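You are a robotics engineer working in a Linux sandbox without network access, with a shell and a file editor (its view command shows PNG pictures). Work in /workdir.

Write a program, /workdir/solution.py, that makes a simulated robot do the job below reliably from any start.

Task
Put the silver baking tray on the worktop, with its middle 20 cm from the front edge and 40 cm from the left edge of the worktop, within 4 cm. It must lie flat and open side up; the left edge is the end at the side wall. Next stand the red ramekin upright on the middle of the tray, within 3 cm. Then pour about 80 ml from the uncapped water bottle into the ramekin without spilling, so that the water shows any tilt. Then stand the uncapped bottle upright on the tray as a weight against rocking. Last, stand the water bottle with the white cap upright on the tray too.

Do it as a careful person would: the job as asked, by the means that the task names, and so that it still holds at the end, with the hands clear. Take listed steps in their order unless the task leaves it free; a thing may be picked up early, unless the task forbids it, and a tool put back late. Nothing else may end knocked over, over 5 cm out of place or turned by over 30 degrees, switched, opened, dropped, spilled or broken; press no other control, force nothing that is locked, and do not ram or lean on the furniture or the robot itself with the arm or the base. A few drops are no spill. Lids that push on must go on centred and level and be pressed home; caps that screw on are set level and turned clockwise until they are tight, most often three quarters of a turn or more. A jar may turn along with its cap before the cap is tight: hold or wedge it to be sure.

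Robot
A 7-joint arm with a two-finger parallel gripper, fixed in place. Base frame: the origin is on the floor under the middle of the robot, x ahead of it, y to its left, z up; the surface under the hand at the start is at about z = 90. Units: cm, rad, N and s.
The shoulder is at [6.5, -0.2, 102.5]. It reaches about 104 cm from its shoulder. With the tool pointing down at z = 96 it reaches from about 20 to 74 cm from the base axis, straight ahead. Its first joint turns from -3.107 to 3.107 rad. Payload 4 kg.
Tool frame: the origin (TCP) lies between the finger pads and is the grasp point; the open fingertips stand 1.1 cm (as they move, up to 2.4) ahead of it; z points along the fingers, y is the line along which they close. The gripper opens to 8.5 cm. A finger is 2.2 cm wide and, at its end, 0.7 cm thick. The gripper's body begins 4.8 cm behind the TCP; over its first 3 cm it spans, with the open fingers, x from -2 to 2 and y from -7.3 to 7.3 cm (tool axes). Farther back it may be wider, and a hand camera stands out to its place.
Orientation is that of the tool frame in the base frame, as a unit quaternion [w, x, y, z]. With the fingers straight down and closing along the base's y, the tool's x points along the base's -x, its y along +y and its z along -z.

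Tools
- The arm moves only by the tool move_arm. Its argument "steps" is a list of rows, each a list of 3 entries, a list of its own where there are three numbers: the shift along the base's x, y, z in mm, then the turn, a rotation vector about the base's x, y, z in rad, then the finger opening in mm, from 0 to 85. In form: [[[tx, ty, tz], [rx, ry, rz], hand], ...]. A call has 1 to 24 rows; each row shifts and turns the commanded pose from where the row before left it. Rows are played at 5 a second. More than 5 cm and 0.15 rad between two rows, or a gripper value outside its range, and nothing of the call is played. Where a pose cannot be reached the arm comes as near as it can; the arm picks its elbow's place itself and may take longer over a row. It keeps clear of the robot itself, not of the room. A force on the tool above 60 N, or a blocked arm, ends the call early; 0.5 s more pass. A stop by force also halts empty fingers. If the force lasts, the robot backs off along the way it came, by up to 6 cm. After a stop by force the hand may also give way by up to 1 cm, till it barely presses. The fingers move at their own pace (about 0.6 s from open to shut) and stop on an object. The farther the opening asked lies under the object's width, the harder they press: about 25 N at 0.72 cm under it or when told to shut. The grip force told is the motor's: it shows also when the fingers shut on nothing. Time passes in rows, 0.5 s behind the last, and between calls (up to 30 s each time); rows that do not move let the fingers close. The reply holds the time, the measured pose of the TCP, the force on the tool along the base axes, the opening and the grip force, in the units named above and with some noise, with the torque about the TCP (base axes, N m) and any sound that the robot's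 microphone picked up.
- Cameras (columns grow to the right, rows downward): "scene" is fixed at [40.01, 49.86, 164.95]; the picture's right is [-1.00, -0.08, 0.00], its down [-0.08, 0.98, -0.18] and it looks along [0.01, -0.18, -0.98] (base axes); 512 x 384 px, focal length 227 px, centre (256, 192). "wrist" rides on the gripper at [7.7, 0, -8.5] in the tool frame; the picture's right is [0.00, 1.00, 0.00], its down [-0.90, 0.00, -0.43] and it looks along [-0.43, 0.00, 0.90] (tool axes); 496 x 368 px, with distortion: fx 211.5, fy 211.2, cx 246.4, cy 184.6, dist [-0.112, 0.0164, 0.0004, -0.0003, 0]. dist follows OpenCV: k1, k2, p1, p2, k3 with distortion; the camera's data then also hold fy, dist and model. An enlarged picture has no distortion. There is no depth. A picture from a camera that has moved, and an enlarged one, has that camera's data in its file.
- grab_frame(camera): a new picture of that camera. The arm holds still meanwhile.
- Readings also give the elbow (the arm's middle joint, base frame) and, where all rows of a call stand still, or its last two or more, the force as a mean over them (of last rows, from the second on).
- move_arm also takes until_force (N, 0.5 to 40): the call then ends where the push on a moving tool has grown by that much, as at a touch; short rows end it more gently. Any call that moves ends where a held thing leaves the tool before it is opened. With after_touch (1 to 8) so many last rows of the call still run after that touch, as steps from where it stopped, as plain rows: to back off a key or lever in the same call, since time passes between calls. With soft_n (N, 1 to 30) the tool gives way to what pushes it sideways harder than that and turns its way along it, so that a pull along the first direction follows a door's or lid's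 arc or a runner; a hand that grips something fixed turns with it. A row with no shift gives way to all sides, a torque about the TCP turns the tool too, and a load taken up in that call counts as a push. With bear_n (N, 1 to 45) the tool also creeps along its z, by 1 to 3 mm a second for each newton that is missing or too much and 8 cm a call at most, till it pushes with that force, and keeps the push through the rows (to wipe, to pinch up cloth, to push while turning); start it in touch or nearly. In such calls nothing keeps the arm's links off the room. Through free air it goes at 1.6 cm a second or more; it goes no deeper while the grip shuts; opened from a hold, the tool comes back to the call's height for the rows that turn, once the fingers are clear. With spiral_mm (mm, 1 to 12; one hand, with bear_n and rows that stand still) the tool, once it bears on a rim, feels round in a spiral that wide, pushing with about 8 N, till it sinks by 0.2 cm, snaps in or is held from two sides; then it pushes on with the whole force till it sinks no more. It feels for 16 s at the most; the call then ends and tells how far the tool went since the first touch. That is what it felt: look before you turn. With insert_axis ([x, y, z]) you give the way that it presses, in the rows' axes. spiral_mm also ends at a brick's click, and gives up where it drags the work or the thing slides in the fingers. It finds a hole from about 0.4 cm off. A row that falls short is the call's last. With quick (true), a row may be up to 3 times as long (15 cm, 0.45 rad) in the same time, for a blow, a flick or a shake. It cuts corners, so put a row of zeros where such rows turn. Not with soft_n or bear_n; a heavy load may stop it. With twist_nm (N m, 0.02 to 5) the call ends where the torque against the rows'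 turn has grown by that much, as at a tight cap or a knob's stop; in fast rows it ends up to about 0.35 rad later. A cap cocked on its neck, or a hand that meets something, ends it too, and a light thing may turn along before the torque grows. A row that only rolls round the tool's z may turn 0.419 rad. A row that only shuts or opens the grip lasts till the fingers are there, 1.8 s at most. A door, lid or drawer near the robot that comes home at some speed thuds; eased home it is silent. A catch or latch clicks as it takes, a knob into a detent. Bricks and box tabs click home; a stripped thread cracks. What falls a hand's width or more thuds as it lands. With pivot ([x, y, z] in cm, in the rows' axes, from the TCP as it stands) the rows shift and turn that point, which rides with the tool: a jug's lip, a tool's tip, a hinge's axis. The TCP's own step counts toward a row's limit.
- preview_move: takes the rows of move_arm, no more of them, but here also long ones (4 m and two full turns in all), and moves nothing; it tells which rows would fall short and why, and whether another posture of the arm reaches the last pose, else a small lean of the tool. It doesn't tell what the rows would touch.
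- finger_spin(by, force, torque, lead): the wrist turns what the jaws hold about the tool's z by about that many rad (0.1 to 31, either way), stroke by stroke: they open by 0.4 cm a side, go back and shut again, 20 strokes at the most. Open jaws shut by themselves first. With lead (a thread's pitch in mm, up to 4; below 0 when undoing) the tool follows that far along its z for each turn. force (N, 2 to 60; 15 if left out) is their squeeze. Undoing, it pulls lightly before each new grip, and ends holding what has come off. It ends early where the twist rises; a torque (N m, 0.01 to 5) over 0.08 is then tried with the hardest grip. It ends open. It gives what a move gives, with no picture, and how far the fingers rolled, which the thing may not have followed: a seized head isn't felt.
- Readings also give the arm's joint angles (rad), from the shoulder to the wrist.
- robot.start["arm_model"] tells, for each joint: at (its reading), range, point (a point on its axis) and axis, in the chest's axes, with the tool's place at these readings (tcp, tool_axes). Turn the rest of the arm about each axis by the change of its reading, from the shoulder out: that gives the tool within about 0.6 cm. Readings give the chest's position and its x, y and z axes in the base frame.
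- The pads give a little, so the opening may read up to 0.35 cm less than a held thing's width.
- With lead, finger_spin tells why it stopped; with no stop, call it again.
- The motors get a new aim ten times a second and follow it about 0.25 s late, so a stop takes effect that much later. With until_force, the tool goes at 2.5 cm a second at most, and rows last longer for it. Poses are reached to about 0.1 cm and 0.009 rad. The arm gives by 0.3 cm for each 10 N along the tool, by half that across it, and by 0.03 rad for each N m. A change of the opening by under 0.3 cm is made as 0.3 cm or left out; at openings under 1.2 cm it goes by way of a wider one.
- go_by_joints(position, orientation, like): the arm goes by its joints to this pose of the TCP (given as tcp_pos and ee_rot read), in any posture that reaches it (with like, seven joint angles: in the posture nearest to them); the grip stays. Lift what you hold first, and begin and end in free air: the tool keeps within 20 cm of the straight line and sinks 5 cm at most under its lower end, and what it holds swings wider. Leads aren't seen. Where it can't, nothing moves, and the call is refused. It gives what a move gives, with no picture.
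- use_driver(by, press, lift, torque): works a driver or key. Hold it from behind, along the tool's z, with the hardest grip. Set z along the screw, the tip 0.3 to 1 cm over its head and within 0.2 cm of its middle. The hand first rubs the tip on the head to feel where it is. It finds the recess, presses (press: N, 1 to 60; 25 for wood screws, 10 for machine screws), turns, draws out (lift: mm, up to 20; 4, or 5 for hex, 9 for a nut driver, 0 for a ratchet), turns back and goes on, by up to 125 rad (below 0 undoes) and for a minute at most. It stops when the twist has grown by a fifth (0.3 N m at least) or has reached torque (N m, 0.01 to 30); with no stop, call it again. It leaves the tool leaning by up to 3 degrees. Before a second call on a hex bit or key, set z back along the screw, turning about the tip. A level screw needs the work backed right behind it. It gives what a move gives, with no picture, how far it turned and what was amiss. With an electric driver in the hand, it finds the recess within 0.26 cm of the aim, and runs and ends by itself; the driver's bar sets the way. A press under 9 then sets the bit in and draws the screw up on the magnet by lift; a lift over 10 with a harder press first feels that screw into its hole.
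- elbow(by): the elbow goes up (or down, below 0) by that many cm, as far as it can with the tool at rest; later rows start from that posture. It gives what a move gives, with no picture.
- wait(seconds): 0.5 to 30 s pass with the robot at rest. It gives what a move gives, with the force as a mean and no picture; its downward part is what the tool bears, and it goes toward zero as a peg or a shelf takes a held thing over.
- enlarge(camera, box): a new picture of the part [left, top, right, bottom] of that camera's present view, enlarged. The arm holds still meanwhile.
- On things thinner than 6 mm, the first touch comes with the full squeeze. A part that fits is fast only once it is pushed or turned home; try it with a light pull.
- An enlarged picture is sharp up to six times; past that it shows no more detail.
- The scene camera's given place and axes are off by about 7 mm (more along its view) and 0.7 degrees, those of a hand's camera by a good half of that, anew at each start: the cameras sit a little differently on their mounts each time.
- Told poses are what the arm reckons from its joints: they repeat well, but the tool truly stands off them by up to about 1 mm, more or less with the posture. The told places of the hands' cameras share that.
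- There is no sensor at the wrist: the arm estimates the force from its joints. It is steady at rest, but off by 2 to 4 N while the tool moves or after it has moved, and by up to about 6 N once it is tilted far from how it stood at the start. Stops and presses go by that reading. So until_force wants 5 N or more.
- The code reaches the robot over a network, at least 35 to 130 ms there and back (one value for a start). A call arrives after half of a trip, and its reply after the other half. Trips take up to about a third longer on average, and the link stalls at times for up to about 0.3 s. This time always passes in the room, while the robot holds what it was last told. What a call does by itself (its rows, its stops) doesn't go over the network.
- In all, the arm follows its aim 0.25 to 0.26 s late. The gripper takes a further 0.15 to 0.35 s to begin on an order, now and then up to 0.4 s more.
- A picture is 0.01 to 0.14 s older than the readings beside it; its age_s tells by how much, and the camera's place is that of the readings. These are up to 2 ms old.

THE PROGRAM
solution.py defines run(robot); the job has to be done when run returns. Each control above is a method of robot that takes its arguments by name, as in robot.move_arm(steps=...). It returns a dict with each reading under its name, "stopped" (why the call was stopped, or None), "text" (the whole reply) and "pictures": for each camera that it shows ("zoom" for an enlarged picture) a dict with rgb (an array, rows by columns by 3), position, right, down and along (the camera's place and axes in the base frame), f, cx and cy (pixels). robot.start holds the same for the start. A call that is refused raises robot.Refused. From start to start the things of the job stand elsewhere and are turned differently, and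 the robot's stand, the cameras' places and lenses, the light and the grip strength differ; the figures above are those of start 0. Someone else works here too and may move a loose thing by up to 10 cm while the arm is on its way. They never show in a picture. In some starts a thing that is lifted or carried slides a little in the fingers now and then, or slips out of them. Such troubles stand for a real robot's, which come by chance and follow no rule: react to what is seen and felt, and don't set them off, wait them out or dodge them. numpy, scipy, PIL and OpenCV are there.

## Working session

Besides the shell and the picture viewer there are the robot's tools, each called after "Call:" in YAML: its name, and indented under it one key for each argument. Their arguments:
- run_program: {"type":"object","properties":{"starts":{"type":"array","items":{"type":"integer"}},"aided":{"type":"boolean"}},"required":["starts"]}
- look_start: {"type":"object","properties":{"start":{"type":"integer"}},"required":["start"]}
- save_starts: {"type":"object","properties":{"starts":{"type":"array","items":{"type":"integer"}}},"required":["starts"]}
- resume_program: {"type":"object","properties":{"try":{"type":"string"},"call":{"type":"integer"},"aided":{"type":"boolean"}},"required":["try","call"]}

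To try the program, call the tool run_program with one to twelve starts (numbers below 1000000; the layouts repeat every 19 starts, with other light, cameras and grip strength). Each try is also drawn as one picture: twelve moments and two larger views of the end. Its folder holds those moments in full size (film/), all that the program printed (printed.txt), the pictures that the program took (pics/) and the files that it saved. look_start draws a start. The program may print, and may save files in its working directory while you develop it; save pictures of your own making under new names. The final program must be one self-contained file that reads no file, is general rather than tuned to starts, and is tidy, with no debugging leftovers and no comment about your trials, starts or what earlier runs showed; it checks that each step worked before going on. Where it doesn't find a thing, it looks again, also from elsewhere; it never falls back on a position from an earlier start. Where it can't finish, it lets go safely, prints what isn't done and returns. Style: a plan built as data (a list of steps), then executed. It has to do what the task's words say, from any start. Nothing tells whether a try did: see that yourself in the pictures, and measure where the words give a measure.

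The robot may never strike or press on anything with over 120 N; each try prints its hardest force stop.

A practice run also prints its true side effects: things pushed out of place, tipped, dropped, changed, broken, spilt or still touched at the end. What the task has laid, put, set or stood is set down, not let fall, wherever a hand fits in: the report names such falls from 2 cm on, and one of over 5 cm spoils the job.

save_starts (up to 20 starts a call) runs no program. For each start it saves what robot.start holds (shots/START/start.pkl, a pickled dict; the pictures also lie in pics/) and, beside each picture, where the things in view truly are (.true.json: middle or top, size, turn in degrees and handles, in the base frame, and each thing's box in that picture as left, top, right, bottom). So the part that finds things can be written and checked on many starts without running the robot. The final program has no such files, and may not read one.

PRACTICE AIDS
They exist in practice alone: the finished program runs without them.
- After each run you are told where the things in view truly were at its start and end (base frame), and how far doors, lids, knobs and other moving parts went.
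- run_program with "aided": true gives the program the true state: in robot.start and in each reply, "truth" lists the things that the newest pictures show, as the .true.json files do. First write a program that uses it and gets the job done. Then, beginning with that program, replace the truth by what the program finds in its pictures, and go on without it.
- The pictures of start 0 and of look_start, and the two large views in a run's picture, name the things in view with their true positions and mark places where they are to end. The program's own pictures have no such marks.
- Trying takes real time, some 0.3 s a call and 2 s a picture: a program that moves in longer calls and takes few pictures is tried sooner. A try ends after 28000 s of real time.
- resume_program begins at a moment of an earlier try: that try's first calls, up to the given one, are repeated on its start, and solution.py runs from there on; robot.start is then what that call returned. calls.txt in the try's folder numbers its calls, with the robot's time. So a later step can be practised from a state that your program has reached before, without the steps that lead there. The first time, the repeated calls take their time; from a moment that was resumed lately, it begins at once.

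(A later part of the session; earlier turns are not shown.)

```bash
cd /workdir; wc -l dev/p*.py dev/devlog.py; cat dev/p1_base.py
```

```text
  202 dev/p1_base.py
  373 dev/p2_find.py
  128 dev/p3_arm.py
  673 dev/p4_job.py
    7 dev/pics.py
   62 dev/plan_sim.py
   11 dev/prof.py
   51 dev/devlog.py
 1507 total
"""Set up a baking tray with a ramekin of water and two bottles on the worktop.

Lengths are in cm, angles in degrees unless a name says otherwise, places in the base frame.
"""
from dataclasses import dataclass
from itertools import combinations

import cv2
import numpy as np
from scipy import ndimage, optimize
from scipy.spatial.transform import Rotation

UP = np.array([0.0, 0.0, 1.0])
CLOSING = np.array([0.0, 1.0, 0.0])     # in the tool frame
from devlog import LOG, WATCH, FINAL, SPY, HELD  #DEV

# The job
TRAY_FROM_LEFT, TRAY_FROM_FRONT = 40.0, 20.0
WATER_ML = 80.0

# The things
WORKTOP = 90.0
TRAY_LENGTH, TRAY_WIDTH, TRAY_HEIGHT, TRAY_FLOOR = 39.0, 27.0, 1.8, 0.4
RAMEKIN_RADIUS, RAMEKIN_HEIGHT, RAMEKIN_BORE = 4.5, 4.6, 3.83
BOTTLE_RADIUS, BOTTLE_HEIGHT, BOTTLE_WALL = 3.15, 19.3, 0.1
BOTTLE_PROFILE = np.array([(0.0, 2.6), (0.8, 3.08), (13.8, 3.08), (14.6, 2.88), (15.4, 2.63), (16.2, 2.27),
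                           (17.0, 1.81), (17.7, 1.32), (18.1, 1.25), (19.3, 1.25)])     # (height, radius)

# The robot
UPPER_ARM, FOREARM, WRIST_TO_TOOL = 42.0, 31.4, 31.0
ROWS_A_SECOND, ROWS_A_CALL = 5, 24
OPEN, HALF_OPEN = 85.0, 40.0        # mm

# How things are handled
SAFE_HEIGHT = WORKTOP + 27.0        # the empty hand crosses above the bottles
LIFT = 4.0                          # enough to clear the tray's rim
BOTTLE_GRIP_HEIGHT, BOTTLE_GRIP_PITCH = 9.0, 15.0
BOTTLE_GRIP_FORCE = 18.0            # N; a full squeeze would crush the thin plastic
TRIES = 5


class Trouble(Exception):
    """A step did not go as planned."""


class HoldLost(Trouble):
    """It is not known how the load sits in the fingers."""


class Blocked(Trouble):
    """Another thing stands in the way."""


# ---------------------------------------------------------------- geometry

@dataclass
class Pose:
    position: np.ndarray
    axes: np.ndarray

    def moved(self, shift):
        return Pose(self.position + shift, self.axes)

    def to_room(self, points):
        return self.position + points @ self.axes.T

    def to_local(self, points):
        return (points - self.position) @ self.axes


def heading(azimuth):
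    """Level unit vectors at these azimuths."""
    a = np.radians(azimuth)
    return np.stack([np.cos(a), np.sin(a), np.zeros_like(a)], -1)


def azimuth_of(vector):
    return float(np.degrees(np.arctan2(vector[1], vector[0])))


def flat(vector):
    return np.asarray(vector, float) * [1, 1, 0]


def length(vector):
    return np.linalg.norm(vector, axis=-1)


def turn(rotation_vector):
    return Rotation.from_rotvec(rotation_vector).as_matrix()


def turn_between(start, end):
    return Rotation.from_matrix(end @ start.T).as_rotvec()


def tool_axes(azimuth, pitch):
    """Fingers toward this azimuth, pitched below level, closing level, camera on top."""
    ahead, p = heading(azimuth), np.radians(pitch)
    z = ahead * np.cos(p) - UP * np.sin(p)
    x = ahead * np.sin(p) + UP * np.cos(p)
    return np.column_stack([x, np.cross(z, x), z])


def grid(centre, reach, step):
    """A level square of points round centre, indexed [x, y]."""
    ticks = np.arange(-reach, reach + step / 2, step)
    x, y = np.meshgrid(ticks, ticks, indexing="ij")
    return centre + np.stack([x, y, np.zeros_like(x)], -1)


def combinations_of(*spans):
    """All rows of values that lie within (reach, step) of zero."""
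    ticks = [np.arange(-reach, reach + step / 2, step) for reach, step in spans]
    return np.stack(np.meshgrid(*ticks, indexing="ij"), -1).reshape(-1, len(spans))


def climb(score, start, steps):
    """The nearest maximum of score, and its value."""
    simplex = np.vstack([start, start + np.diag(steps)])
    best = optimize.minimize(lambda x: -score(x), start, method="Nelder-Mead",
                             options=dict(initial_simplex=simplex, xatol=0.01, fatol=1e-4))
    return best.x, -best.fun


def seen_mean(values, axis=-1, least=0.3):
    """Mean of the values that were in sight; NaN where too few of them were."""
    seen = np.isfinite(values)
    mean = np.where(seen, values, 0).sum(axis) / np.maximum(seen.sum(axis), 1)
    return np.where(seen.mean(axis) >= least, mean, np.nan)


# ---------------------------------------------------------------- pictures

# What the open hand hides from the wrist camera: the right half, as x/z and y/z of its rays.
HAND_OUTLINE = np.array([(0.0, 0.56), (0.42, 0.56), (0.25, 0.38), (0.27, 0.08), (0.52, 0.08),
                         (0.82, 0.28), (1.7, 0.6), (1.7, 1.6), (0.0, 1.6)])


class Camera:
    """What all wrist pictures of one run share: the error of the mount and the colour cast."""

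    def __init__(self):
        self.set_mount(np.zeros(6))
        self.cast = np.zeros(2, np.float32)

    def set_mount(self, error):
        self.error = np.array(error)
        self.shift, self.twist = self.error[:3], turn(np.radians(error[3:]))


class View:
    """A wrist picture, as brightness and colour ratios that can be read at points in the room."""

    def __init__(self, picture, camera, mask_hand=True):
        self.camera = camera
        self.told = Pose(np.array(picture["position"], float),
                         np.column_stack([picture["right"], picture["down"], picture["along"]]))
        self.focal = np.array([picture["f"], picture.get("fy", picture["f"])])
        self.centre = np.array([picture["cx"], picture["cy"]]) - 0.5
        self.radial = picture.get("dist", (0, 0))[:2]
        logs = np.log(picture["rgb"].astype(np.float32) + 4)
        if mask_hand:
            for side in (1, -1):
                outline = self.pixels_of(ndimage.zoom(HAND_OUTLINE * [side, 1], (6, 1), order=1))
                cv2.fillPoly(logs, [outline.astype(np.int32)], (np.nan,) * 3)
        self.light = logs.mean(2)
        self.ratios = -np.diff(logs, axis=2)

    @property
    def position(self):
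        return self.told.to_room(self.camera.shift)

    @property
    def axes(self):
        return self.told.axes @ self.camera.twist

    @property
    def red(self):
        """Red against green; 0 for grey."""
        return self.ratios[..., 0] - self.camera.cast[0]

    @property
    def yellow(self):
        """Green against blue; 0 for grey."""
        return self.ratios[..., 1] - self.camera.cast[1]

    def pixels_of(self, slopes):
        r2 = np.minimum((slopes ** 2).sum(-1, keepdims=True), 4.0)
        return self.centre + self.focal * slopes * (1 + self.radial[0] * r2 + self.radial[1] * r2 ** 2)

    def project(self, points):
        local = (points - self.position) @ self.axes
        return self.pixels_of(local[..., :2] / np.maximum(local[..., 2:], 1e-3))

    def sample(self, image, points):
        """The image's values at these points of the room; NaN where they are out of sight."""
        return read_pixels(image, self.project(points))


def read_pixels(image, pixels):
    return ndimage.map_coordinates(image, np.moveaxis(pixels, -1, 0)[::-1], order=1, cval=np.nan)
```

```bash
cd /workdir; cat dev/p2_find.py
```

```text
from p1_base import *  #DEV


# ---------------------------------------------------------------- finding things

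def woodness(view):
    """1 on bare wood, 0 on anything grey."""
    return np.clip((view.red + view.yellow - 0.22) / 0.2, 0, 1)


def balance_colours(camera, views):
    """Take the colour cast from the grey parts of these views."""
    ratios = np.vstack([v.ratios[(v.light > 3.8) & (v.light < 5.45)] for v in views])
    warmth = ratios.sum(1)
    camera.cast = np.median(ratios[warmth < np.percentile(warmth, [10, 90]).mean() - 0.1], 0)


def grain_matches(views, plane):
    """Spots of wood grain that two views share, as (view, ray, other view, other ray)."""
    maps = []
    for view in views:
        grain = view.sample(view.light, plane)
        facing = (view.position - plane)[..., 2] / length(view.position - plane) > 0.4
        wood = facing & (view.sample(woodness(view), plane) > 0.5)
        grain = np.nan_to_num(grain)
        grain = ndimage.gaussian_filter(grain, 1) - ndimage.gaussian_filter(grain, 5)
        maps.append((np.clip(128 + 900 * grain, 0, 255).astype(np.uint8), ndimage.minimum_filter(wood, 15)))
    for i, j in combinations(range(len(views)), 2):
        (one, wood_one), (other, wood_other) = maps[i], maps[j]
        spots = cv2.goodFeaturesToTrack(one, 120, 0.01, 9, mask=(wood_one & wood_other).astype(np.uint8), blockSize=13)
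        if spots is None:
            continue
        found, there, _ = cv2.calcOpticalFlowPyrLK(one, other, spots, None, winSize=(21, 21), maxLevel=2)
        again, back, _ = cv2.calcOpticalFlowPyrLK(other, one, found, None, winSize=(21, 21), maxLevel=2)
        good = (there & back).ravel().astype(bool) & (length(again - spots).ravel() < 0.5)
        rays = []
        for view, cells in ((views[i], spots), (views[j], found)):
            row, column = cells[good, 0, 1:], cells[good, 0, :1]
            points = plane[0, 0] + row * (plane[1, 0] - plane[0, 0]) + column * (plane[0, 1] - plane[0, 0])
            rays += [view, (points - view.position) @ view.axes]
        yield rays


def calibrate(camera, views, middle):
    """Fit the camera's mount so that the views agree on where the worktop's grain lies."""
    def on_surface(view, rays):
        rays = rays @ view.axes.T
        return (view.position + rays * (middle[2] - view.position[2]) / rays[:, 2:])[:, :2]

    def misfit(error, matches):
        camera.set_mount(error)
        gaps = [on_surface(one, rays) - on_surface(other, other_rays) for one, rays, other, other_rays in matches]
        return np.r_[np.concatenate(gaps).ravel() / 0.08, error / 0.5]

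    for _ in range(2):
        matches = list(grain_matches(views, grid(middle, 60, 0.25)))
        if sum(len(match[1]) for match in matches) < 30:
            return
        camera.set_mount(optimize.least_squares(misfit, camera.error, loss="soft_l1", args=(matches,)).x)
    camera.dbg = (sum(len(m[1]) for m in matches), np.median(np.abs(misfit(camera.error, matches))) * .08, camera.error)  #DEV


def mosaic(views, feature, plane):
    """A feature of the pictures laid onto a level plane."""
    return seen_mean(np.array([view.sample(feature(view), plane) for view in views]), 0, least=1e-6)


def outer_edge(wood, plane, azimuth):
    """The line across this azimuth at which the wood begins: (its length in sight, azimuth, offset)."""
    normal, cell = heading(azimuth), length(plane[1, 0] - plane[0, 0])
    offsets = plane @ normal
    rise = np.nan_to_num(np.dstack(np.gradient(wood))) @ normal[:2]
    near_first_wood = np.abs(offsets - np.percentile(offsets[wood > 0.5], 2)) < 5
    votes, bounds = np.histogram(offsets[near_first_wood], np.arange(-150, 150, 0.25),
                                 weights=rise[near_first_wood] * cell)
    votes = np.convolve(votes, np.hanning(11), "same")
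    return votes.max(), azimuth, bounds[votes.argmax()] + 0.125


def find_front_edge(views, middle):
    """The direction into the worktop and the front edge's distance from the robot, or None."""
    plane = grid(middle, 70, 0.5)
    wood = mosaic(views, woodness, plane)
    if (wood > 0.5).sum() < 2000:
        return None
    lines = [outer_edge(wood, plane, a) for a in azimuth_of(middle) + np.arange(-90, 90, 1.5)]
    rough = max(lines, key=lambda line: line[0] * (line[2] > 10))[1]
    extent, azimuth, offset = max(outer_edge(wood, plane, a) for a in rough + np.arange(-1.5, 1.5, 0.1))
    return (heading(azimuth), offset) if extent > 30 else None


def find_left_edge(views, middle, inward, front):
    """The left edge's offset along the front edge, or None."""
    plane = grid(middle, 90, 0.5)
    wood = mosaic(views, woodness, plane)
    wood[np.abs(plane @ inward - front - 16) > 15] = np.nan
    extent, _, offset = outer_edge(wood, plane, azimuth_of(inward) - 90)
    return offset if extent > 12 else None


def tray_outline(azimuth, margin):
    """Points along the straight parts of the tray's rim, moved outward by margin."""
    along, across = heading(azimuth), heading(azimuth + 90)
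    half_length, half_width = TRAY_LENGTH / 2, TRAY_WIDTH / 2
    sides = [(along, half_length, across, half_width), (across, half_width, along, half_length)]
    return np.vstack([np.arange(2 - reach, reach - 1.9)[:, None] * run + sign * (out + margin) * normal
                      for run, reach, normal, out in sides for sign in (1, -1)])


def find_tray(views, near, reach):
    """The tray's middle (at the height of near) and its long side's azimuth, or None."""
    rim = near + UP * TRAY_HEIGHT
    plane = grid(rim, reach + 26, 1.0)
    wood = np.nan_to_num(mosaic(views, woodness, plane), nan=0.4).astype(np.float32)
    guesses = []
    for azimuth in np.arange(0.0, 180.0, 3.0):
        kernel = np.zeros((53, 53), np.float32)
        for margin, sign in ((1.2, 1), (-1.2, -1)):
            cells = np.round(tray_outline(azimuth, margin)[:, :2] + 26).astype(int)
            np.add.at(kernel, tuple(cells.T), sign)
        fit = cv2.matchTemplate(wood, kernel, cv2.TM_CCORR)
        i, j = np.unravel_index(fit.argmax(), fit.shape)
        guesses.append((fit[i, j], *plane[i + 26, j + 26, :2], azimuth))
    maps = [(view, woodness(view)) for view in views]

    def contrast(pose, margin):
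        outside, inside = (np.r_[pose[:2], rim[2]] + tray_outline(pose[2], m) for m in (margin, -margin))
        steps = [view.sample(image, outside) - view.sample(image, inside) for view, image in maps]
        return np.nan_to_num(seen_mean(seen_mean(np.array(steps), 0, least=1e-6), least=0.5))

    pose, _ = climb(lambda p: contrast(p, 0.6) + contrast(p, 0.3) + contrast(p, 0.15),
                    np.array(max(guesses)[1:]), [0.7, 0.7, 2])
    find_tray.dbg = contrast(pose, 0.8)  #DEV
    return (np.r_[pose[:2], near[2]], pose[2]) if contrast(pose, 0.8) > 0.55 else None


def find_ramekin(views, near, reach):
    """The foot of an upright ramekin that stands at the height of near, or None."""
    circle = heading(np.arange(0.0, 360.0, 7.5))
    maps = [(view, np.clip(view.red - view.yellow, 0, 0.8)) for view in views]

    def ring(middles, radius):
        points = middles[..., None, :] + radius * circle
        return seen_mean(np.array([view.sample(image, points) for view, image in maps]), 0, least=1e-6)

    def contrast(middles, slack):
        """Red on the rim's outer edge, and none within it nor beyond it."""
        rim = np.sqrt(np.max([ring(middles, RAMEKIN_RADIUS - 0.1 + s) for s in slack], 0))
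        within, beyond = ring(middles, RAMEKIN_RADIUS - 0.9), ring(middles, RAMEKIN_RADIUS + 0.6)
        return np.nan_to_num(seen_mean(rim - 2 * within - 0.3 * beyond, least=0.45))

    plane = grid(near + UP * RAMEKIN_HEIGHT, reach + RAMEKIN_RADIUS, 0.35)
    redness = np.nan_to_num([view.sample(image, plane) for view, image in maps]).max(0)
    guesses = plane[(ndimage.maximum_filter(redness, 27) > 0.25) & (np.abs(plane - near)[..., :2].max(-1) < reach)]
    if not len(guesses):
        return None
    guess = guesses[contrast(guesses, (-0.2, 0, 0.2)).argmax()]
    fit, score = climb(lambda p: contrast(np.r_[p[:2], guess[2]], [np.clip(p[2], -0.25, 0.25)]),
                       np.r_[guess[:2], 0], [0.15, 0.15, 0.1])
    find_ramekin.dbg = score  #DEV
    return np.r_[fit[:2], near[2]] if score > 0.2 else None


def find_far_rim(view, near):
    """The foot of a ramekin close to near whose far rim shows through the tilted bottle, or None."""
    redness = np.clip(view.red - view.yellow, 0, 0.8)
    arc = heading(azimuth_of(np.cross(UP, view.axes[:, 0])) + np.arange(-80.0, 81.0, 5.0))
    feet = near + np.pad(combinations_of((1.5, 0.06), (1.5, 0.06)), [(0, 0), (0, 1)])
    on, within, beyond = (view.sample(redness, (feet + UP * RAMEKIN_HEIGHT)[:, None] + (RAMEKIN_RADIUS + out) * arc)
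                          for out in (-0.1, -0.6, 0.4))
    scores = np.nan_to_num(seen_mean(np.tanh((on - np.maximum(within, beyond)) / 0.1)))
    find_far_rim.dbg = scores.max()  #DEV
    return feet[scores.argmax()] if scores.max() > 0.3 else None


def label_hue(view):
    """Above 0 on a bottle's cream label, below 0 on its brown band; 0 on wood and on grey."""
    hue = np.clip(view.yellow - 1.75 * view.red, -0.15, 0.2)
    plain = (view.light < 3.9) | (view.red - view.yellow > 0.15)
    return np.where(plain, 0, hue)


def bottle_face(view, feet, heights, sides):
    """Points on the side of upright bottles that faces the camera, indexed [bottle, height, side]."""
    toward = flat(view.position - feet)[..., None, None, :]
    toward /= length(toward)[..., None]
    radius = np.interp(heights, *BOTTLE_PROFILE.T)[:, None]
    bulge = np.sqrt(np.maximum(radius ** 2 - sides ** 2, 0))
    return (feet[..., None, None, :] + heights[:, None, None] * UP
            + sides[:, None] * np.cross(UP, toward) + bulge[..., None] * toward)


def label_match(view, hue, feet, step):
    """How well the view shows a bottle's label above each of these feet."""
    heights, sides = np.arange(7.0, 14.2, step), np.arange(-4.0, 4.01, step)
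    profile = np.interp(heights, [7.7, 8.2, 8.7, 9.4, 12.3, 13.0], [-0.2, -0.8, -0.7, 1, 1, 0])
    pattern = profile[:, None] * np.interp(np.abs(sides), [2.8, 3.3], [1, 0])
    pattern = (pattern - pattern.mean()) / pattern.std()
    seen = view.sample(hue, bottle_face(view, feet, heights, sides))
    seen = seen.reshape(*seen.shape[:-2], -1)
    seen = seen - seen_mean(seen)[..., None]
    return seen_mean(seen * pattern.ravel(), least=0.75) / np.sqrt(seen_mean(seen ** 2) + 0.03 ** 2)


def find_bottles(views, near, reach, least=0.45):
    """The feet of upright bottles that stand at the height of near, the surest first."""
    hues = [cv2.GaussianBlur(label_hue(view), (0, 0), 0.6) for view in views]

    def match(feet, step):
        scores = np.array([label_match(view, hue, feet, step) for view, hue in zip(views, hues)])
        return np.nansum(scores, 0) / np.maximum(np.isfinite(scores).sum(0), min(2, len(views)))

    plane = grid(near, reach, 0.7)
    hints = [view.sample(cv2.blur(hue, (5, 5)), plane + UP * 11) > 0.07 for view, hue in zip(views, hues)]
    guesses = plane[ndimage.maximum_filter(np.any(hints, 0), 9)]
    scores = match(guesses, 0.5) if len(guesses) else np.zeros(1)
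    feet = []
    find_bottles.dbg = []  #DEV
    while scores.max() > least - 0.15 and len(feet) < 4:
        spot, score = climb(lambda p: match(np.r_[p, near[2]], 0.2), guesses[scores.argmax(), :2], [0.4, 0.4])
        scores[length(guesses - guesses[scores.argmax()]) < 5.5] = 0
        find_bottles.dbg.append(score)  #DEV
        if score > least and all(length(spot - foot[:2]) > 5.5 for foot in feet):
            feet.append(np.r_[spot, near[2]])
    return feet


def cap_brightness(views, foot):
    """How much brighter than its shoulder a bottle's top is, in the view where it is least so."""
    lifts = []
    for view in views:
        top = bottle_face(view, foot, np.arange(18.5, 19.6, 0.25), np.arange(-1.0, 1.1, 0.25))
        shoulder = bottle_face(view, foot, np.arange(13.5, 16.6, 0.5), np.arange(-2.0, 2.1, 0.5))
        top, shoulder = (seen_mean(view.sample(view.light, p).ravel(), least=0.7) for p in (top, shoulder))
        lifts.append(top - shoulder)
    cap_brightness.dbg = np.array(lifts)  #DEV
    return min((lift for lift in lifts if np.isfinite(lift)), default=np.nan)


def bottle_edges(capped):
    """The curves that show on a bottle from close by, as arrays indexed [curve, point].

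    They hold: height, radius, the wall's slope, the side (for outlines), the angle from the camera (for hoops),
    the sign of the step in paleness (0 if it has none) and the weight.
    """
    def outline(low, high, radius=None, sign=0):
        heights = np.linspace(low, high, 12)
        radii = np.full(12, radius) if radius else np.interp(heights, *BOTTLE_PROFILE.T)
        return [(heights, radii, np.gradient(radii, heights), side, 0, side * sign, 1) for side in (1, -1)]

    def hoop(height, radius, first, last, sign, weight=1):
        return [(height, radius, 0, 0, np.radians(np.linspace(first, last, 12)), sign, weight)]

    body = outline(8.4, 12.6) + outline(13.0, 15.4) + outline(15.5, 17.6)
    label = [hoop(height, 3.08, -55, 55, sign, 2)[0] for height, sign in ((12.65, 1), (12.47, -1), (7.85, -1))]
    ring = hoop(17.9, 1.43, -75, 75, 1)
    cap = outline(18.35, 19.7, 1.62, 1) + hoop(18.35, 1.62, -70, 70, 1) + hoop(19.7, 1.62, 80, 280, 1)
    neck = outline(18.2, 19.3) + hoop(18.1, 1.25, -70, 70, -1) + hoop(18.1, 1.43, 80, 280, 1)
    curves = body + label + ring + (cap if capped else neck)
    return np.array([np.broadcast_arrays(*curve) for curve in curves]).swapaxes(0, 1)


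def displace(foot, axis, slips):
    """A bottle's foot and axis after slips, all in the tool frame.

    A slip is its shoulder's shift along the axis, toward the wrist and along the closing, then its lean and roll.
    """
    back = np.cross(CLOSING, axis)
    axes = turn(np.radians(slips[..., 3:] @ np.array([CLOSING, back]))) @ axis
    return foot + 14 * (axis - axes) + slips[..., :3] @ np.array([axis, back, CLOSING]), axes


class BottleSight:
    """Fits a bottle before or between the fingers to the edges in a view. Places are in the tool frame."""

    def __init__(self, view, tool, capped):
        self.view, self.tool, self.edges = view, tool, bottle_edges(capped)
        channels = np.dstack([view.light, 2.5 * np.where(view.light > 3.3, view.red + view.yellow, 0)])
        self.sharp, self.soft = (self.gradients(channels, blur) for blur in (1.0, 1.7))

    @staticmethod
    def gradients(channels, blur):
        """Slopes to the right and downward, scaled by the contrast nearby."""
        slopes = np.dstack([ndimage.gaussian_filter(channels, (blur, blur, 0), order) for order in ((0, 1, 0), (1, 0, 0))])
        contrast = np.sqrt(cv2.GaussianBlur((slopes ** 2).sum(-1), (0, 0), 12) + 0.02 ** 2)
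        return (slopes / contrast[..., None]).astype(np.float32)

    def match(self, gradients, feet, axes):
        heights, radii, slopes, sides, angles, signs, weights = self.edges[..., None]
        feet, axes = feet.reshape(-1, 1, 1, 3), axes.reshape(-1, 1, 1, 3)
        eye = self.tool.to_local(self.view.position) - feet
        rise = (eye * axes).sum(-1, keepdims=True)
        distance = length(eye - rise * axes)[..., None]
        toward = (eye - rise * axes) / distance
        angles = angles + sides * np.arccos(np.clip((radii - slopes * (heights - rise)) / distance, -1, 1))
        points = feet + heights * axes + radii * (np.cos(angles) * toward + np.sin(angles) * np.cross(axes, toward))
        pixels = self.view.project(self.tool.to_room(points)).astype(np.float32)
        run = np.gradient(pixels, axis=2)
        run /= length(run)[..., None] + 1e-6
        seen = cv2.remap(gradients, pixels.reshape(len(feet), -1, 2), None, cv2.INTER_LINEAR, borderValue=[np.nan] * 4)
        seen = seen.reshape(*pixels.shape[:-1], 4)
        across = seen[..., :2] * run[..., 1:] - seen[..., 2:] * run[..., :1]
        across = (across[:, :, :-2] + across[:, :, 1:-1] + across[:, :, 2:]) / 3
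        signs, weights = signs[:, 0], weights[:, 0]
        strength = np.tanh(np.where(signs, signs * (across @ [0.7, -0.7]), length(across)))
        return (weights * np.nan_to_num(strength, nan=0.3)).mean((1, 2)) / weights.mean()

    def fit(self, foot, axis, guesses, free):
        """The slip near these guesses that fits best, varied in its free entries only; None if none fits."""
        def score(values):
            slip = np.zeros(5)
            slip[free] = values
            return self.match(self.sharp, *displace(foot, axis, slip))[0]

        scores = np.concatenate([self.match(self.soft, *displace(foot, axis, part))
                                 for part in np.array_split(guesses, len(guesses) // 2000 + 1)])
        fits, steps = [], np.array([0.05, 0.05, 0.05, 1.0, 0.5])
        for _ in range(8):
            guess = guesses[scores.argmax()]
            scores[(np.abs(guesses - guess) < 4 * steps).all(1)] = -1
            fits.append(climb(score, guess[free], steps[free]))
        slip = np.zeros(5)
        slip[free], quality = max(fits, key=lambda fit: fit[1])
        self.dbg = quality  #DEV
        return slip if quality > 0.45 else None

    def place(self, foot, axis):
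        """Just where a bottle shows that stands about here, as foot and axis; or None."""
        guesses = np.pad(combinations_of((0.7, 0.1), (1.0, 0.1), (0.5, 0.1)), [(0, 0), (0, 2)])
        slip = self.fit(foot, axis, guesses, [0, 1, 2, 3, 4])
        return None if slip is None else displace(foot, axis, slip)

    def slip(self, foot, axis):
        """How the bottle has slid and turned between the fingers since it showed here, or None."""
        guesses = combinations_of((3.0, 0.12), (2.0, 0.1), (0, 1), (20.0, 2.5), (0, 1)) - [2.64, 0, 0, 0, 0]
        feet, axes = displace(foot, axis, guesses)
        return self.fit(foot, axis, guesses[np.abs(np.cross(feet, axes) @ CLOSING) < 2.4], [0, 1, 3])


def ramekin_water(view, foot):
    """The ml in the ramekin, from the waterline on its wall at both sides of the pouring bottle; or None."""
    sides = np.arange(50.0, 120.0, 1.5)
    arc = heading(azimuth_of(np.cross(UP, view.axes[:, 0])) + np.r_[sides, -sides])
    redness = np.clip(view.red - view.yellow, 0, 0.8)

    def rim_match(feet):
        on, within, beyond = (view.sample(redness, (feet + UP * RAMEKIN_HEIGHT)[..., None, :] + (RAMEKIN_RADIUS + out) * arc)
                              for out in (-0.1, -0.45, 0.3))
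        return np.nan_to_num(seen_mean(on - np.maximum(within, beyond)))

    guesses = grid(foot, 0.6, 0.1).reshape(-1, 3)
    foot, quality = climb(rim_match, guesses[rim_match(guesses).argmax()], [0.05] * 3)
    heights = np.arange(0.6, 4.0, 0.02)
    warmth = view.sample(2 * view.red + view.yellow, foot + heights[:, None, None] * UP + RAMEKIN_BORE * arc)
    steps = seen_mean(np.clip(ndimage.gaussian_filter1d(warmth, 6, axis=0, order=1) * 15, -0.1, 0.3), least=0.2)
    best = np.nan_to_num(steps).argmax()
    ramekin_water.dbg = (quality, heights[best], steps[best], *foot)  #DEV
    if quality < 0.25:
        return None
    return np.pi * RAMEKIN_BORE ** 2 * (heights[best] - 0.8) if steps[best] > 0.08 else 0.0


def water_level(view, foot, axis):
    """The water's height in a bottle that is held about upright, from the far edge of its surface."""
    heights = np.arange(9.0, 17.0, 0.02)
    radii = np.interp(heights, *BOTTLE_PROFILE.T) - BOTTLE_WALL
    far_side = heading(azimuth_of(foot - view.position) + np.arange(-70.0, 71.0, 2.0))
    edges = (foot + heights[:, None] * axis)[:, None] + radii[:, None, None] * far_side
    warmth = np.nan_to_num(view.sample(2 * view.red + view.yellow, edges))
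    warmth = ndimage.uniform_filter1d(warmth, 5, axis=1)
    drop = np.percentile(ndimage.gaussian_filter1d(warmth, 4, axis=0, order=1), 30, axis=1)
    water_level.dbg = (heights, drop)  #DEV
    return heights[drop.argmax()]
```

```bash
cd /workdir; cat dev/p3_arm.py; cat dev/devlog.py; cat dev/build.py
```

```text
from p2_find import *  #DEV


# ---------------------------------------------------------------- the arm

def subdivide(poses, step, step_rad):
    """The straight way through these poses in small steps, without the first pose."""
    way = []
    for start, end in zip(poses, poses[1:]):
        shift, twist = end.position - start.position, turn_between(start.axes, end.axes)
        count = int(np.ceil(max(length(shift) / step, length(twist) / step_rad, 1e-6)))
        way += [Pose(start.position + shift * part, turn(twist * part) @ start.axes)
                for part in np.arange(1, count + 1) / count]
    return way


def hand_spheres(opening):
    """Spheres (x, y, z, radius in the tool frame) round fingers, camera and wrist."""
    half = opening / 20
    pairs = [(0, half + 0.4, 0.3, 1.2), (0, half + 0.8, -2.0, 1.4), (0, half / 2 + 3.3, -5.5, 2.0), (8, 2.5, -9.5, 2.8)]
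    middle = [(0, 0, -9, 4.3), (0, 0, -14, 4.6), (0, 0, -19, 4.8), (0, 0, -25, 5.0), (0, 0, -31, 6.5)]
    return np.vstack([pairs, np.multiply(pairs, [1, -1, 1, 1]), middle])


def clearance(poses, spheres, obstacles):
    """The least gap between spheres that ride with the tool and upright cylinders (foot, radius, height)."""
    centres = np.array([pose.to_room(spheres[:, :3]) for pose in poses[:1] + subdivide(poses, 1.5, 0.05)])
    gaps = [np.hypot(np.maximum(length(flat(centres - foot)) - radius, 0),
                     np.maximum(centres[..., 2] - foot[2] - height, 0)) - spheres[:, 3]
            for foot, radius, height in obstacles]
    return min((gap.min() for gap in gaps), default=np.inf)


class Arm:
    """Moves the tool through poses, and raises Trouble where it does not get there."""

    def __init__(self, robot):
        self.robot = robot
        model, chest = robot.start["arm_model"], np.array(robot.start["chest axes"])
        origin = np.array(robot.start["chest position"])
        self.joint_zero, self.limits = np.array(model["at"]), np.array(model["range"]).T
        self.joint_points = origin + np.array(model["point"]) @ chest
        self.joint_axes = np.array(model["axis"]) @ chest
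        self.joint_axes /= length(self.joint_axes)[:, None]
        self.tool_zero = Pose(origin + np.array(model["tcp"]) @ chest, (np.array(model["tool_axes"]) @ chest).T)
        self.opening = OPEN
        self.note(robot.start)

    def note(self, reply):
        self.reading = reply
        w, x, y, z = reply["ee_rot"]
        self.pose = Pose(np.array(reply["tcp_pos"], float), Rotation.from_quat([x, y, z, w]).as_matrix())

    def forward(self, joints):
        """The tool's pose at these joint angles, and the joints' points and axes."""
        rotation, shift, points, axes = np.eye(3), np.zeros(3), [], []
        turns = turn(self.joint_axes * (joints - self.joint_zero)[:, None])
        for point, axis, turned in zip(self.joint_points, self.joint_axes, turns):
            points.append(rotation @ point + shift)
            axes.append(rotation @ axis)
            shift, rotation = shift + rotation @ (point - turned @ point), rotation @ turned
        tool = Pose(rotation @ self.tool_zero.position + shift, rotation @ self.tool_zero.axes)
        return tool, np.array(points), np.array(axes)

    def posture(self, pose):
        """Joint angles with the elbow up for this pose, and their least distance from a limit (rad)."""
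        wrist = pose.to_room(np.array([0, 0, -WRIST_TO_TOOL])) - self.joint_points[1]
        cosine = (wrist @ wrist - UPPER_ARM ** 2 - FOREARM ** 2) / (2 * UPPER_ARM * FOREARM)
        elbow = np.arccos(np.clip(cosine, -1, 0.92))
        shoulder = (np.arctan2(length(wrist[:2]), wrist[2])
                    - np.arctan2(FOREARM * np.sin(elbow), UPPER_ARM + FOREARM * np.cos(elbow)))
        seeds = [np.array([np.radians(azimuth_of(wrist)), shoulder, 0, elbow, roll, 1.3, spin])
                 for roll in (-1.6, -0.8, 0, 0.8, 1.6) for spin in np.arange(-2.5, 2.6, 1)]
        joints = max(seeds, key=lambda seed: np.trace(self.forward(seed)[0].axes.T @ pose.axes))
        freedom = np.diag([1, 1, 0.02, 1, 1, 1, 1])
        for _ in range(40):
            tool, points, axes = self.forward(joints)
            error = np.r_[pose.position - tool.position, 20 * turn_between(tool.axes, pose.axes)]
            if length(error) < 0.05:
                return joints, min((joints - self.limits[0]).min(), (self.limits[1] - joints).min())
            jacobian = np.vstack([np.cross(axes, tool.position - points).T, 20 * axes.T])
            step = freedom @ jacobian.T @ np.linalg.solve(jacobian @ freedom @ jacobian.T + 0.5 * np.eye(6), error)
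            joints = np.clip(joints + step * min(1, 0.3 / np.abs(step).max()), *self.limits)
        return joints, -1.0

    def expect(self, pose):
        if length(pose.position - self.pose.position) > 0.8 or length(turn_between(self.pose.axes, pose.axes)) > 0.05:
            raise Trouble("the arm fell short of its aim")

    def travel(self, pose):
        """Cross free air by the joints."""
        x, y, z, w = Rotation.from_matrix(pose.axes).as_quat().tolist()
        try:
            self.note(self.robot.go_by_joints(position=pose.position.tolist(), orientation=[w, x, y, z],
                                              like=self.posture(pose)[0].tolist()))
        except self.robot.Refused as refusal:
            raise Trouble(f"the arm found no way there ({refusal})") from refusal
        self.expect(pose)

    def play(self, poses, speed, spin, **stops):
        """Go through the poses at speed (cm/s) and spin (degrees/s); returns why it stopped, if it did."""
        way = [self.pose] + subdivide([self.pose, *poses], speed / ROWS_A_SECOND, np.radians(spin) / ROWS_A_SECOND)
        rows = [[(10 * (b.position - a.position)).tolist(), turn_between(a.axes, b.axes).tolist(), self.opening]
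                for a, b in zip(way, way[1:])]
        for first in range(0, len(rows), ROWS_A_CALL):
            self.note(self.robot.move_arm(steps=rows[first:first + ROWS_A_CALL], **stops))
            if self.reading["stopped"]:
                return self.reading["stopped"]
        return None

    def follow(self, *poses, speed=15.0, spin=30.0):
        stopped = self.play(poses, speed, spin)
        if stopped:
            raise Trouble(stopped)
        self.expect(poses[-1])

    def feel(self, pose, force):
        """Go slowly toward the pose; tells whether the tool met something on the way."""
        return self.play([pose], 1.2, 10.0, until_force=force) is not None

    def grip(self, opening):
        """Ask for this opening (mm); returns the fingers' gap (cm) and force (N)."""
        self.opening = float(opening)
        self.note(self.robot.move_arm(steps=[[[0, 0, 0], [0, 0, 0], self.opening]] * 5))
        return self.reading["finger_gap"], self.reading["grasp_force"]

    def wait(self, seconds):
        self.note(self.robot.wait(seconds=seconds))
import numpy as np
np.set_printoptions(precision=2,suppress=True,linewidth=200)
_S={}
def LOG(*a):
    s=' '.join(str(x) for x in a); sp=_S.get('spy')
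    open('log.txt','a').write('%5.0f %3d %s\n'%(sp.t if sp else 0,sp.n if sp else 0,s))
    if s.startswith(('!','poured')): print(s[:110])
class SPY:
    """practice only: logs what the truth aid says about things that moved"""
    def __init__(self,robot):
        self._r=robot; self.t=0; self.n=0; self.truth=None; self.known=[]; self.gripping=False; _S['spy']=self; self.last=robot.start; self.see(robot.start,True)
    def __getattr__(self,k):
        f=getattr(self._r,k)
        if k in('start','Refused') or not callable(f): return f
        def g(**kw):
            r=f(**kw); self.n+=1; self.t=r.get('t',self.t)
            if 'tcp_pos' in r: self.last=r
            if r.get('stopped') and 'as was asked' not in r['stopped']: LOG('! stopped',k,r['stopped'])
            if k=='grab_frame': self.see(r); self.pic=r['pictures'].get('wrist')
            return r
        return g
    def see(self,r,first=False):
        if not r.get('truth'): return
        self.truth=r['truth']; tcp=np.array(self.last['tcp_pos'])
        for t in r['truth']:
            if 'centre' not in t: continue
            c=np.array(t['centre']); same=[k for k in self.known if k[0]==t['name']]
            k=min(same,key=lambda k:np.linalg.norm(k[1]-c),default=None)
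            d=99 if k is None else np.linalg.norm(k[1]-c)
            if k is None or (t['name'] in('water bottle','bottle cap') and len(same)<2 and d>6): self.known.append([t['name'],c]); continue
            if d>.5:
                held=self.last['grasp_force']>3 and np.linalg.norm(c-tcp)<14
                if not held and t['name']!='bottle cap': LOG('  true move',t['name'],k[1],'->',c,'tilt',t.get('tilt'),'tcp',tcp)
                k[1]=c
def HELD(job,sight,first=False):
    sp=_S['spy']
    if not sp.truth: return
    b=min((t for t in sp.truth if t['name']=='water bottle'),key=lambda t:np.linalg.norm(np.array(t['centre'])-sight.tool.position))
    import pickle
    pickle.dump(dict(n=sp.n,first=first,pic=sp.pic,truth=b,tool=(sight.tool.position,sight.tool.axes),cam=(job.camera.error,job.camera.cast),name=job.load.name,foot=job.load.foot,pitch=job.load.pitch,marks=job.load.marks),open('held.pkl','ab'))
    ld=job.load; ax=sight.tool.axes@ld.axis
    F=np.array([ld.axis,np.cross([0,1,0],ld.axis),[0,1,0]])
    LOG('      true-est',F@(sight.tool.to_local(np.array(b['centre']))-ld.foot-9.65*ld.axis),'tilt',b['tilt'],'est %.1f'%np.degrees(np.arccos(min(ax[2],1))),'grip h %.1f'%(-ld.foot@ld.axis))
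def _zoom(job,cam,pic,P,half):
    import lib; return lib.zoom_at(job.robot,cam,pic,P,half)
def WATCH(job): pass
def FINAL(job):
    if 'ramekin' in job.scene.feet and job.load is None:
        from p3_arm import Pose,tool_axes,heading,UP
        r=job.scene.feet['ramekin']; job.arm.travel(Pose(r-12*heading(75.)+UP*28,tool_axes(75,42)))
        p=job.robot.grab_frame(camera='wrist')['pictures']['wrist']; _zoom(job,'wrist',p,r+[0,0,3],9)
import sys,re
dev=len(sys.argv)<2 or sys.argv[1]!='final'
out=''
for f in('p1_base','p2_find','p3_arm','p4_job'):
    t=open(f'/workdir/dev/{f}.py').read()
    t=re.sub(r'^from p\d_\w+ import \*  #DEV\n','',t)
    out+=t
if dev: out=out.replace('from devlog import',"import sys; sys.path.insert(0,'/workdir/dev')\nfrom devlog import")
else: out=''.join(l for l in out.splitlines(True) if not l.rstrip().endswith('#DEV'))
open('/workdir/solution.py','w').write(out); print(len(out.splitlines()),'lines')
```

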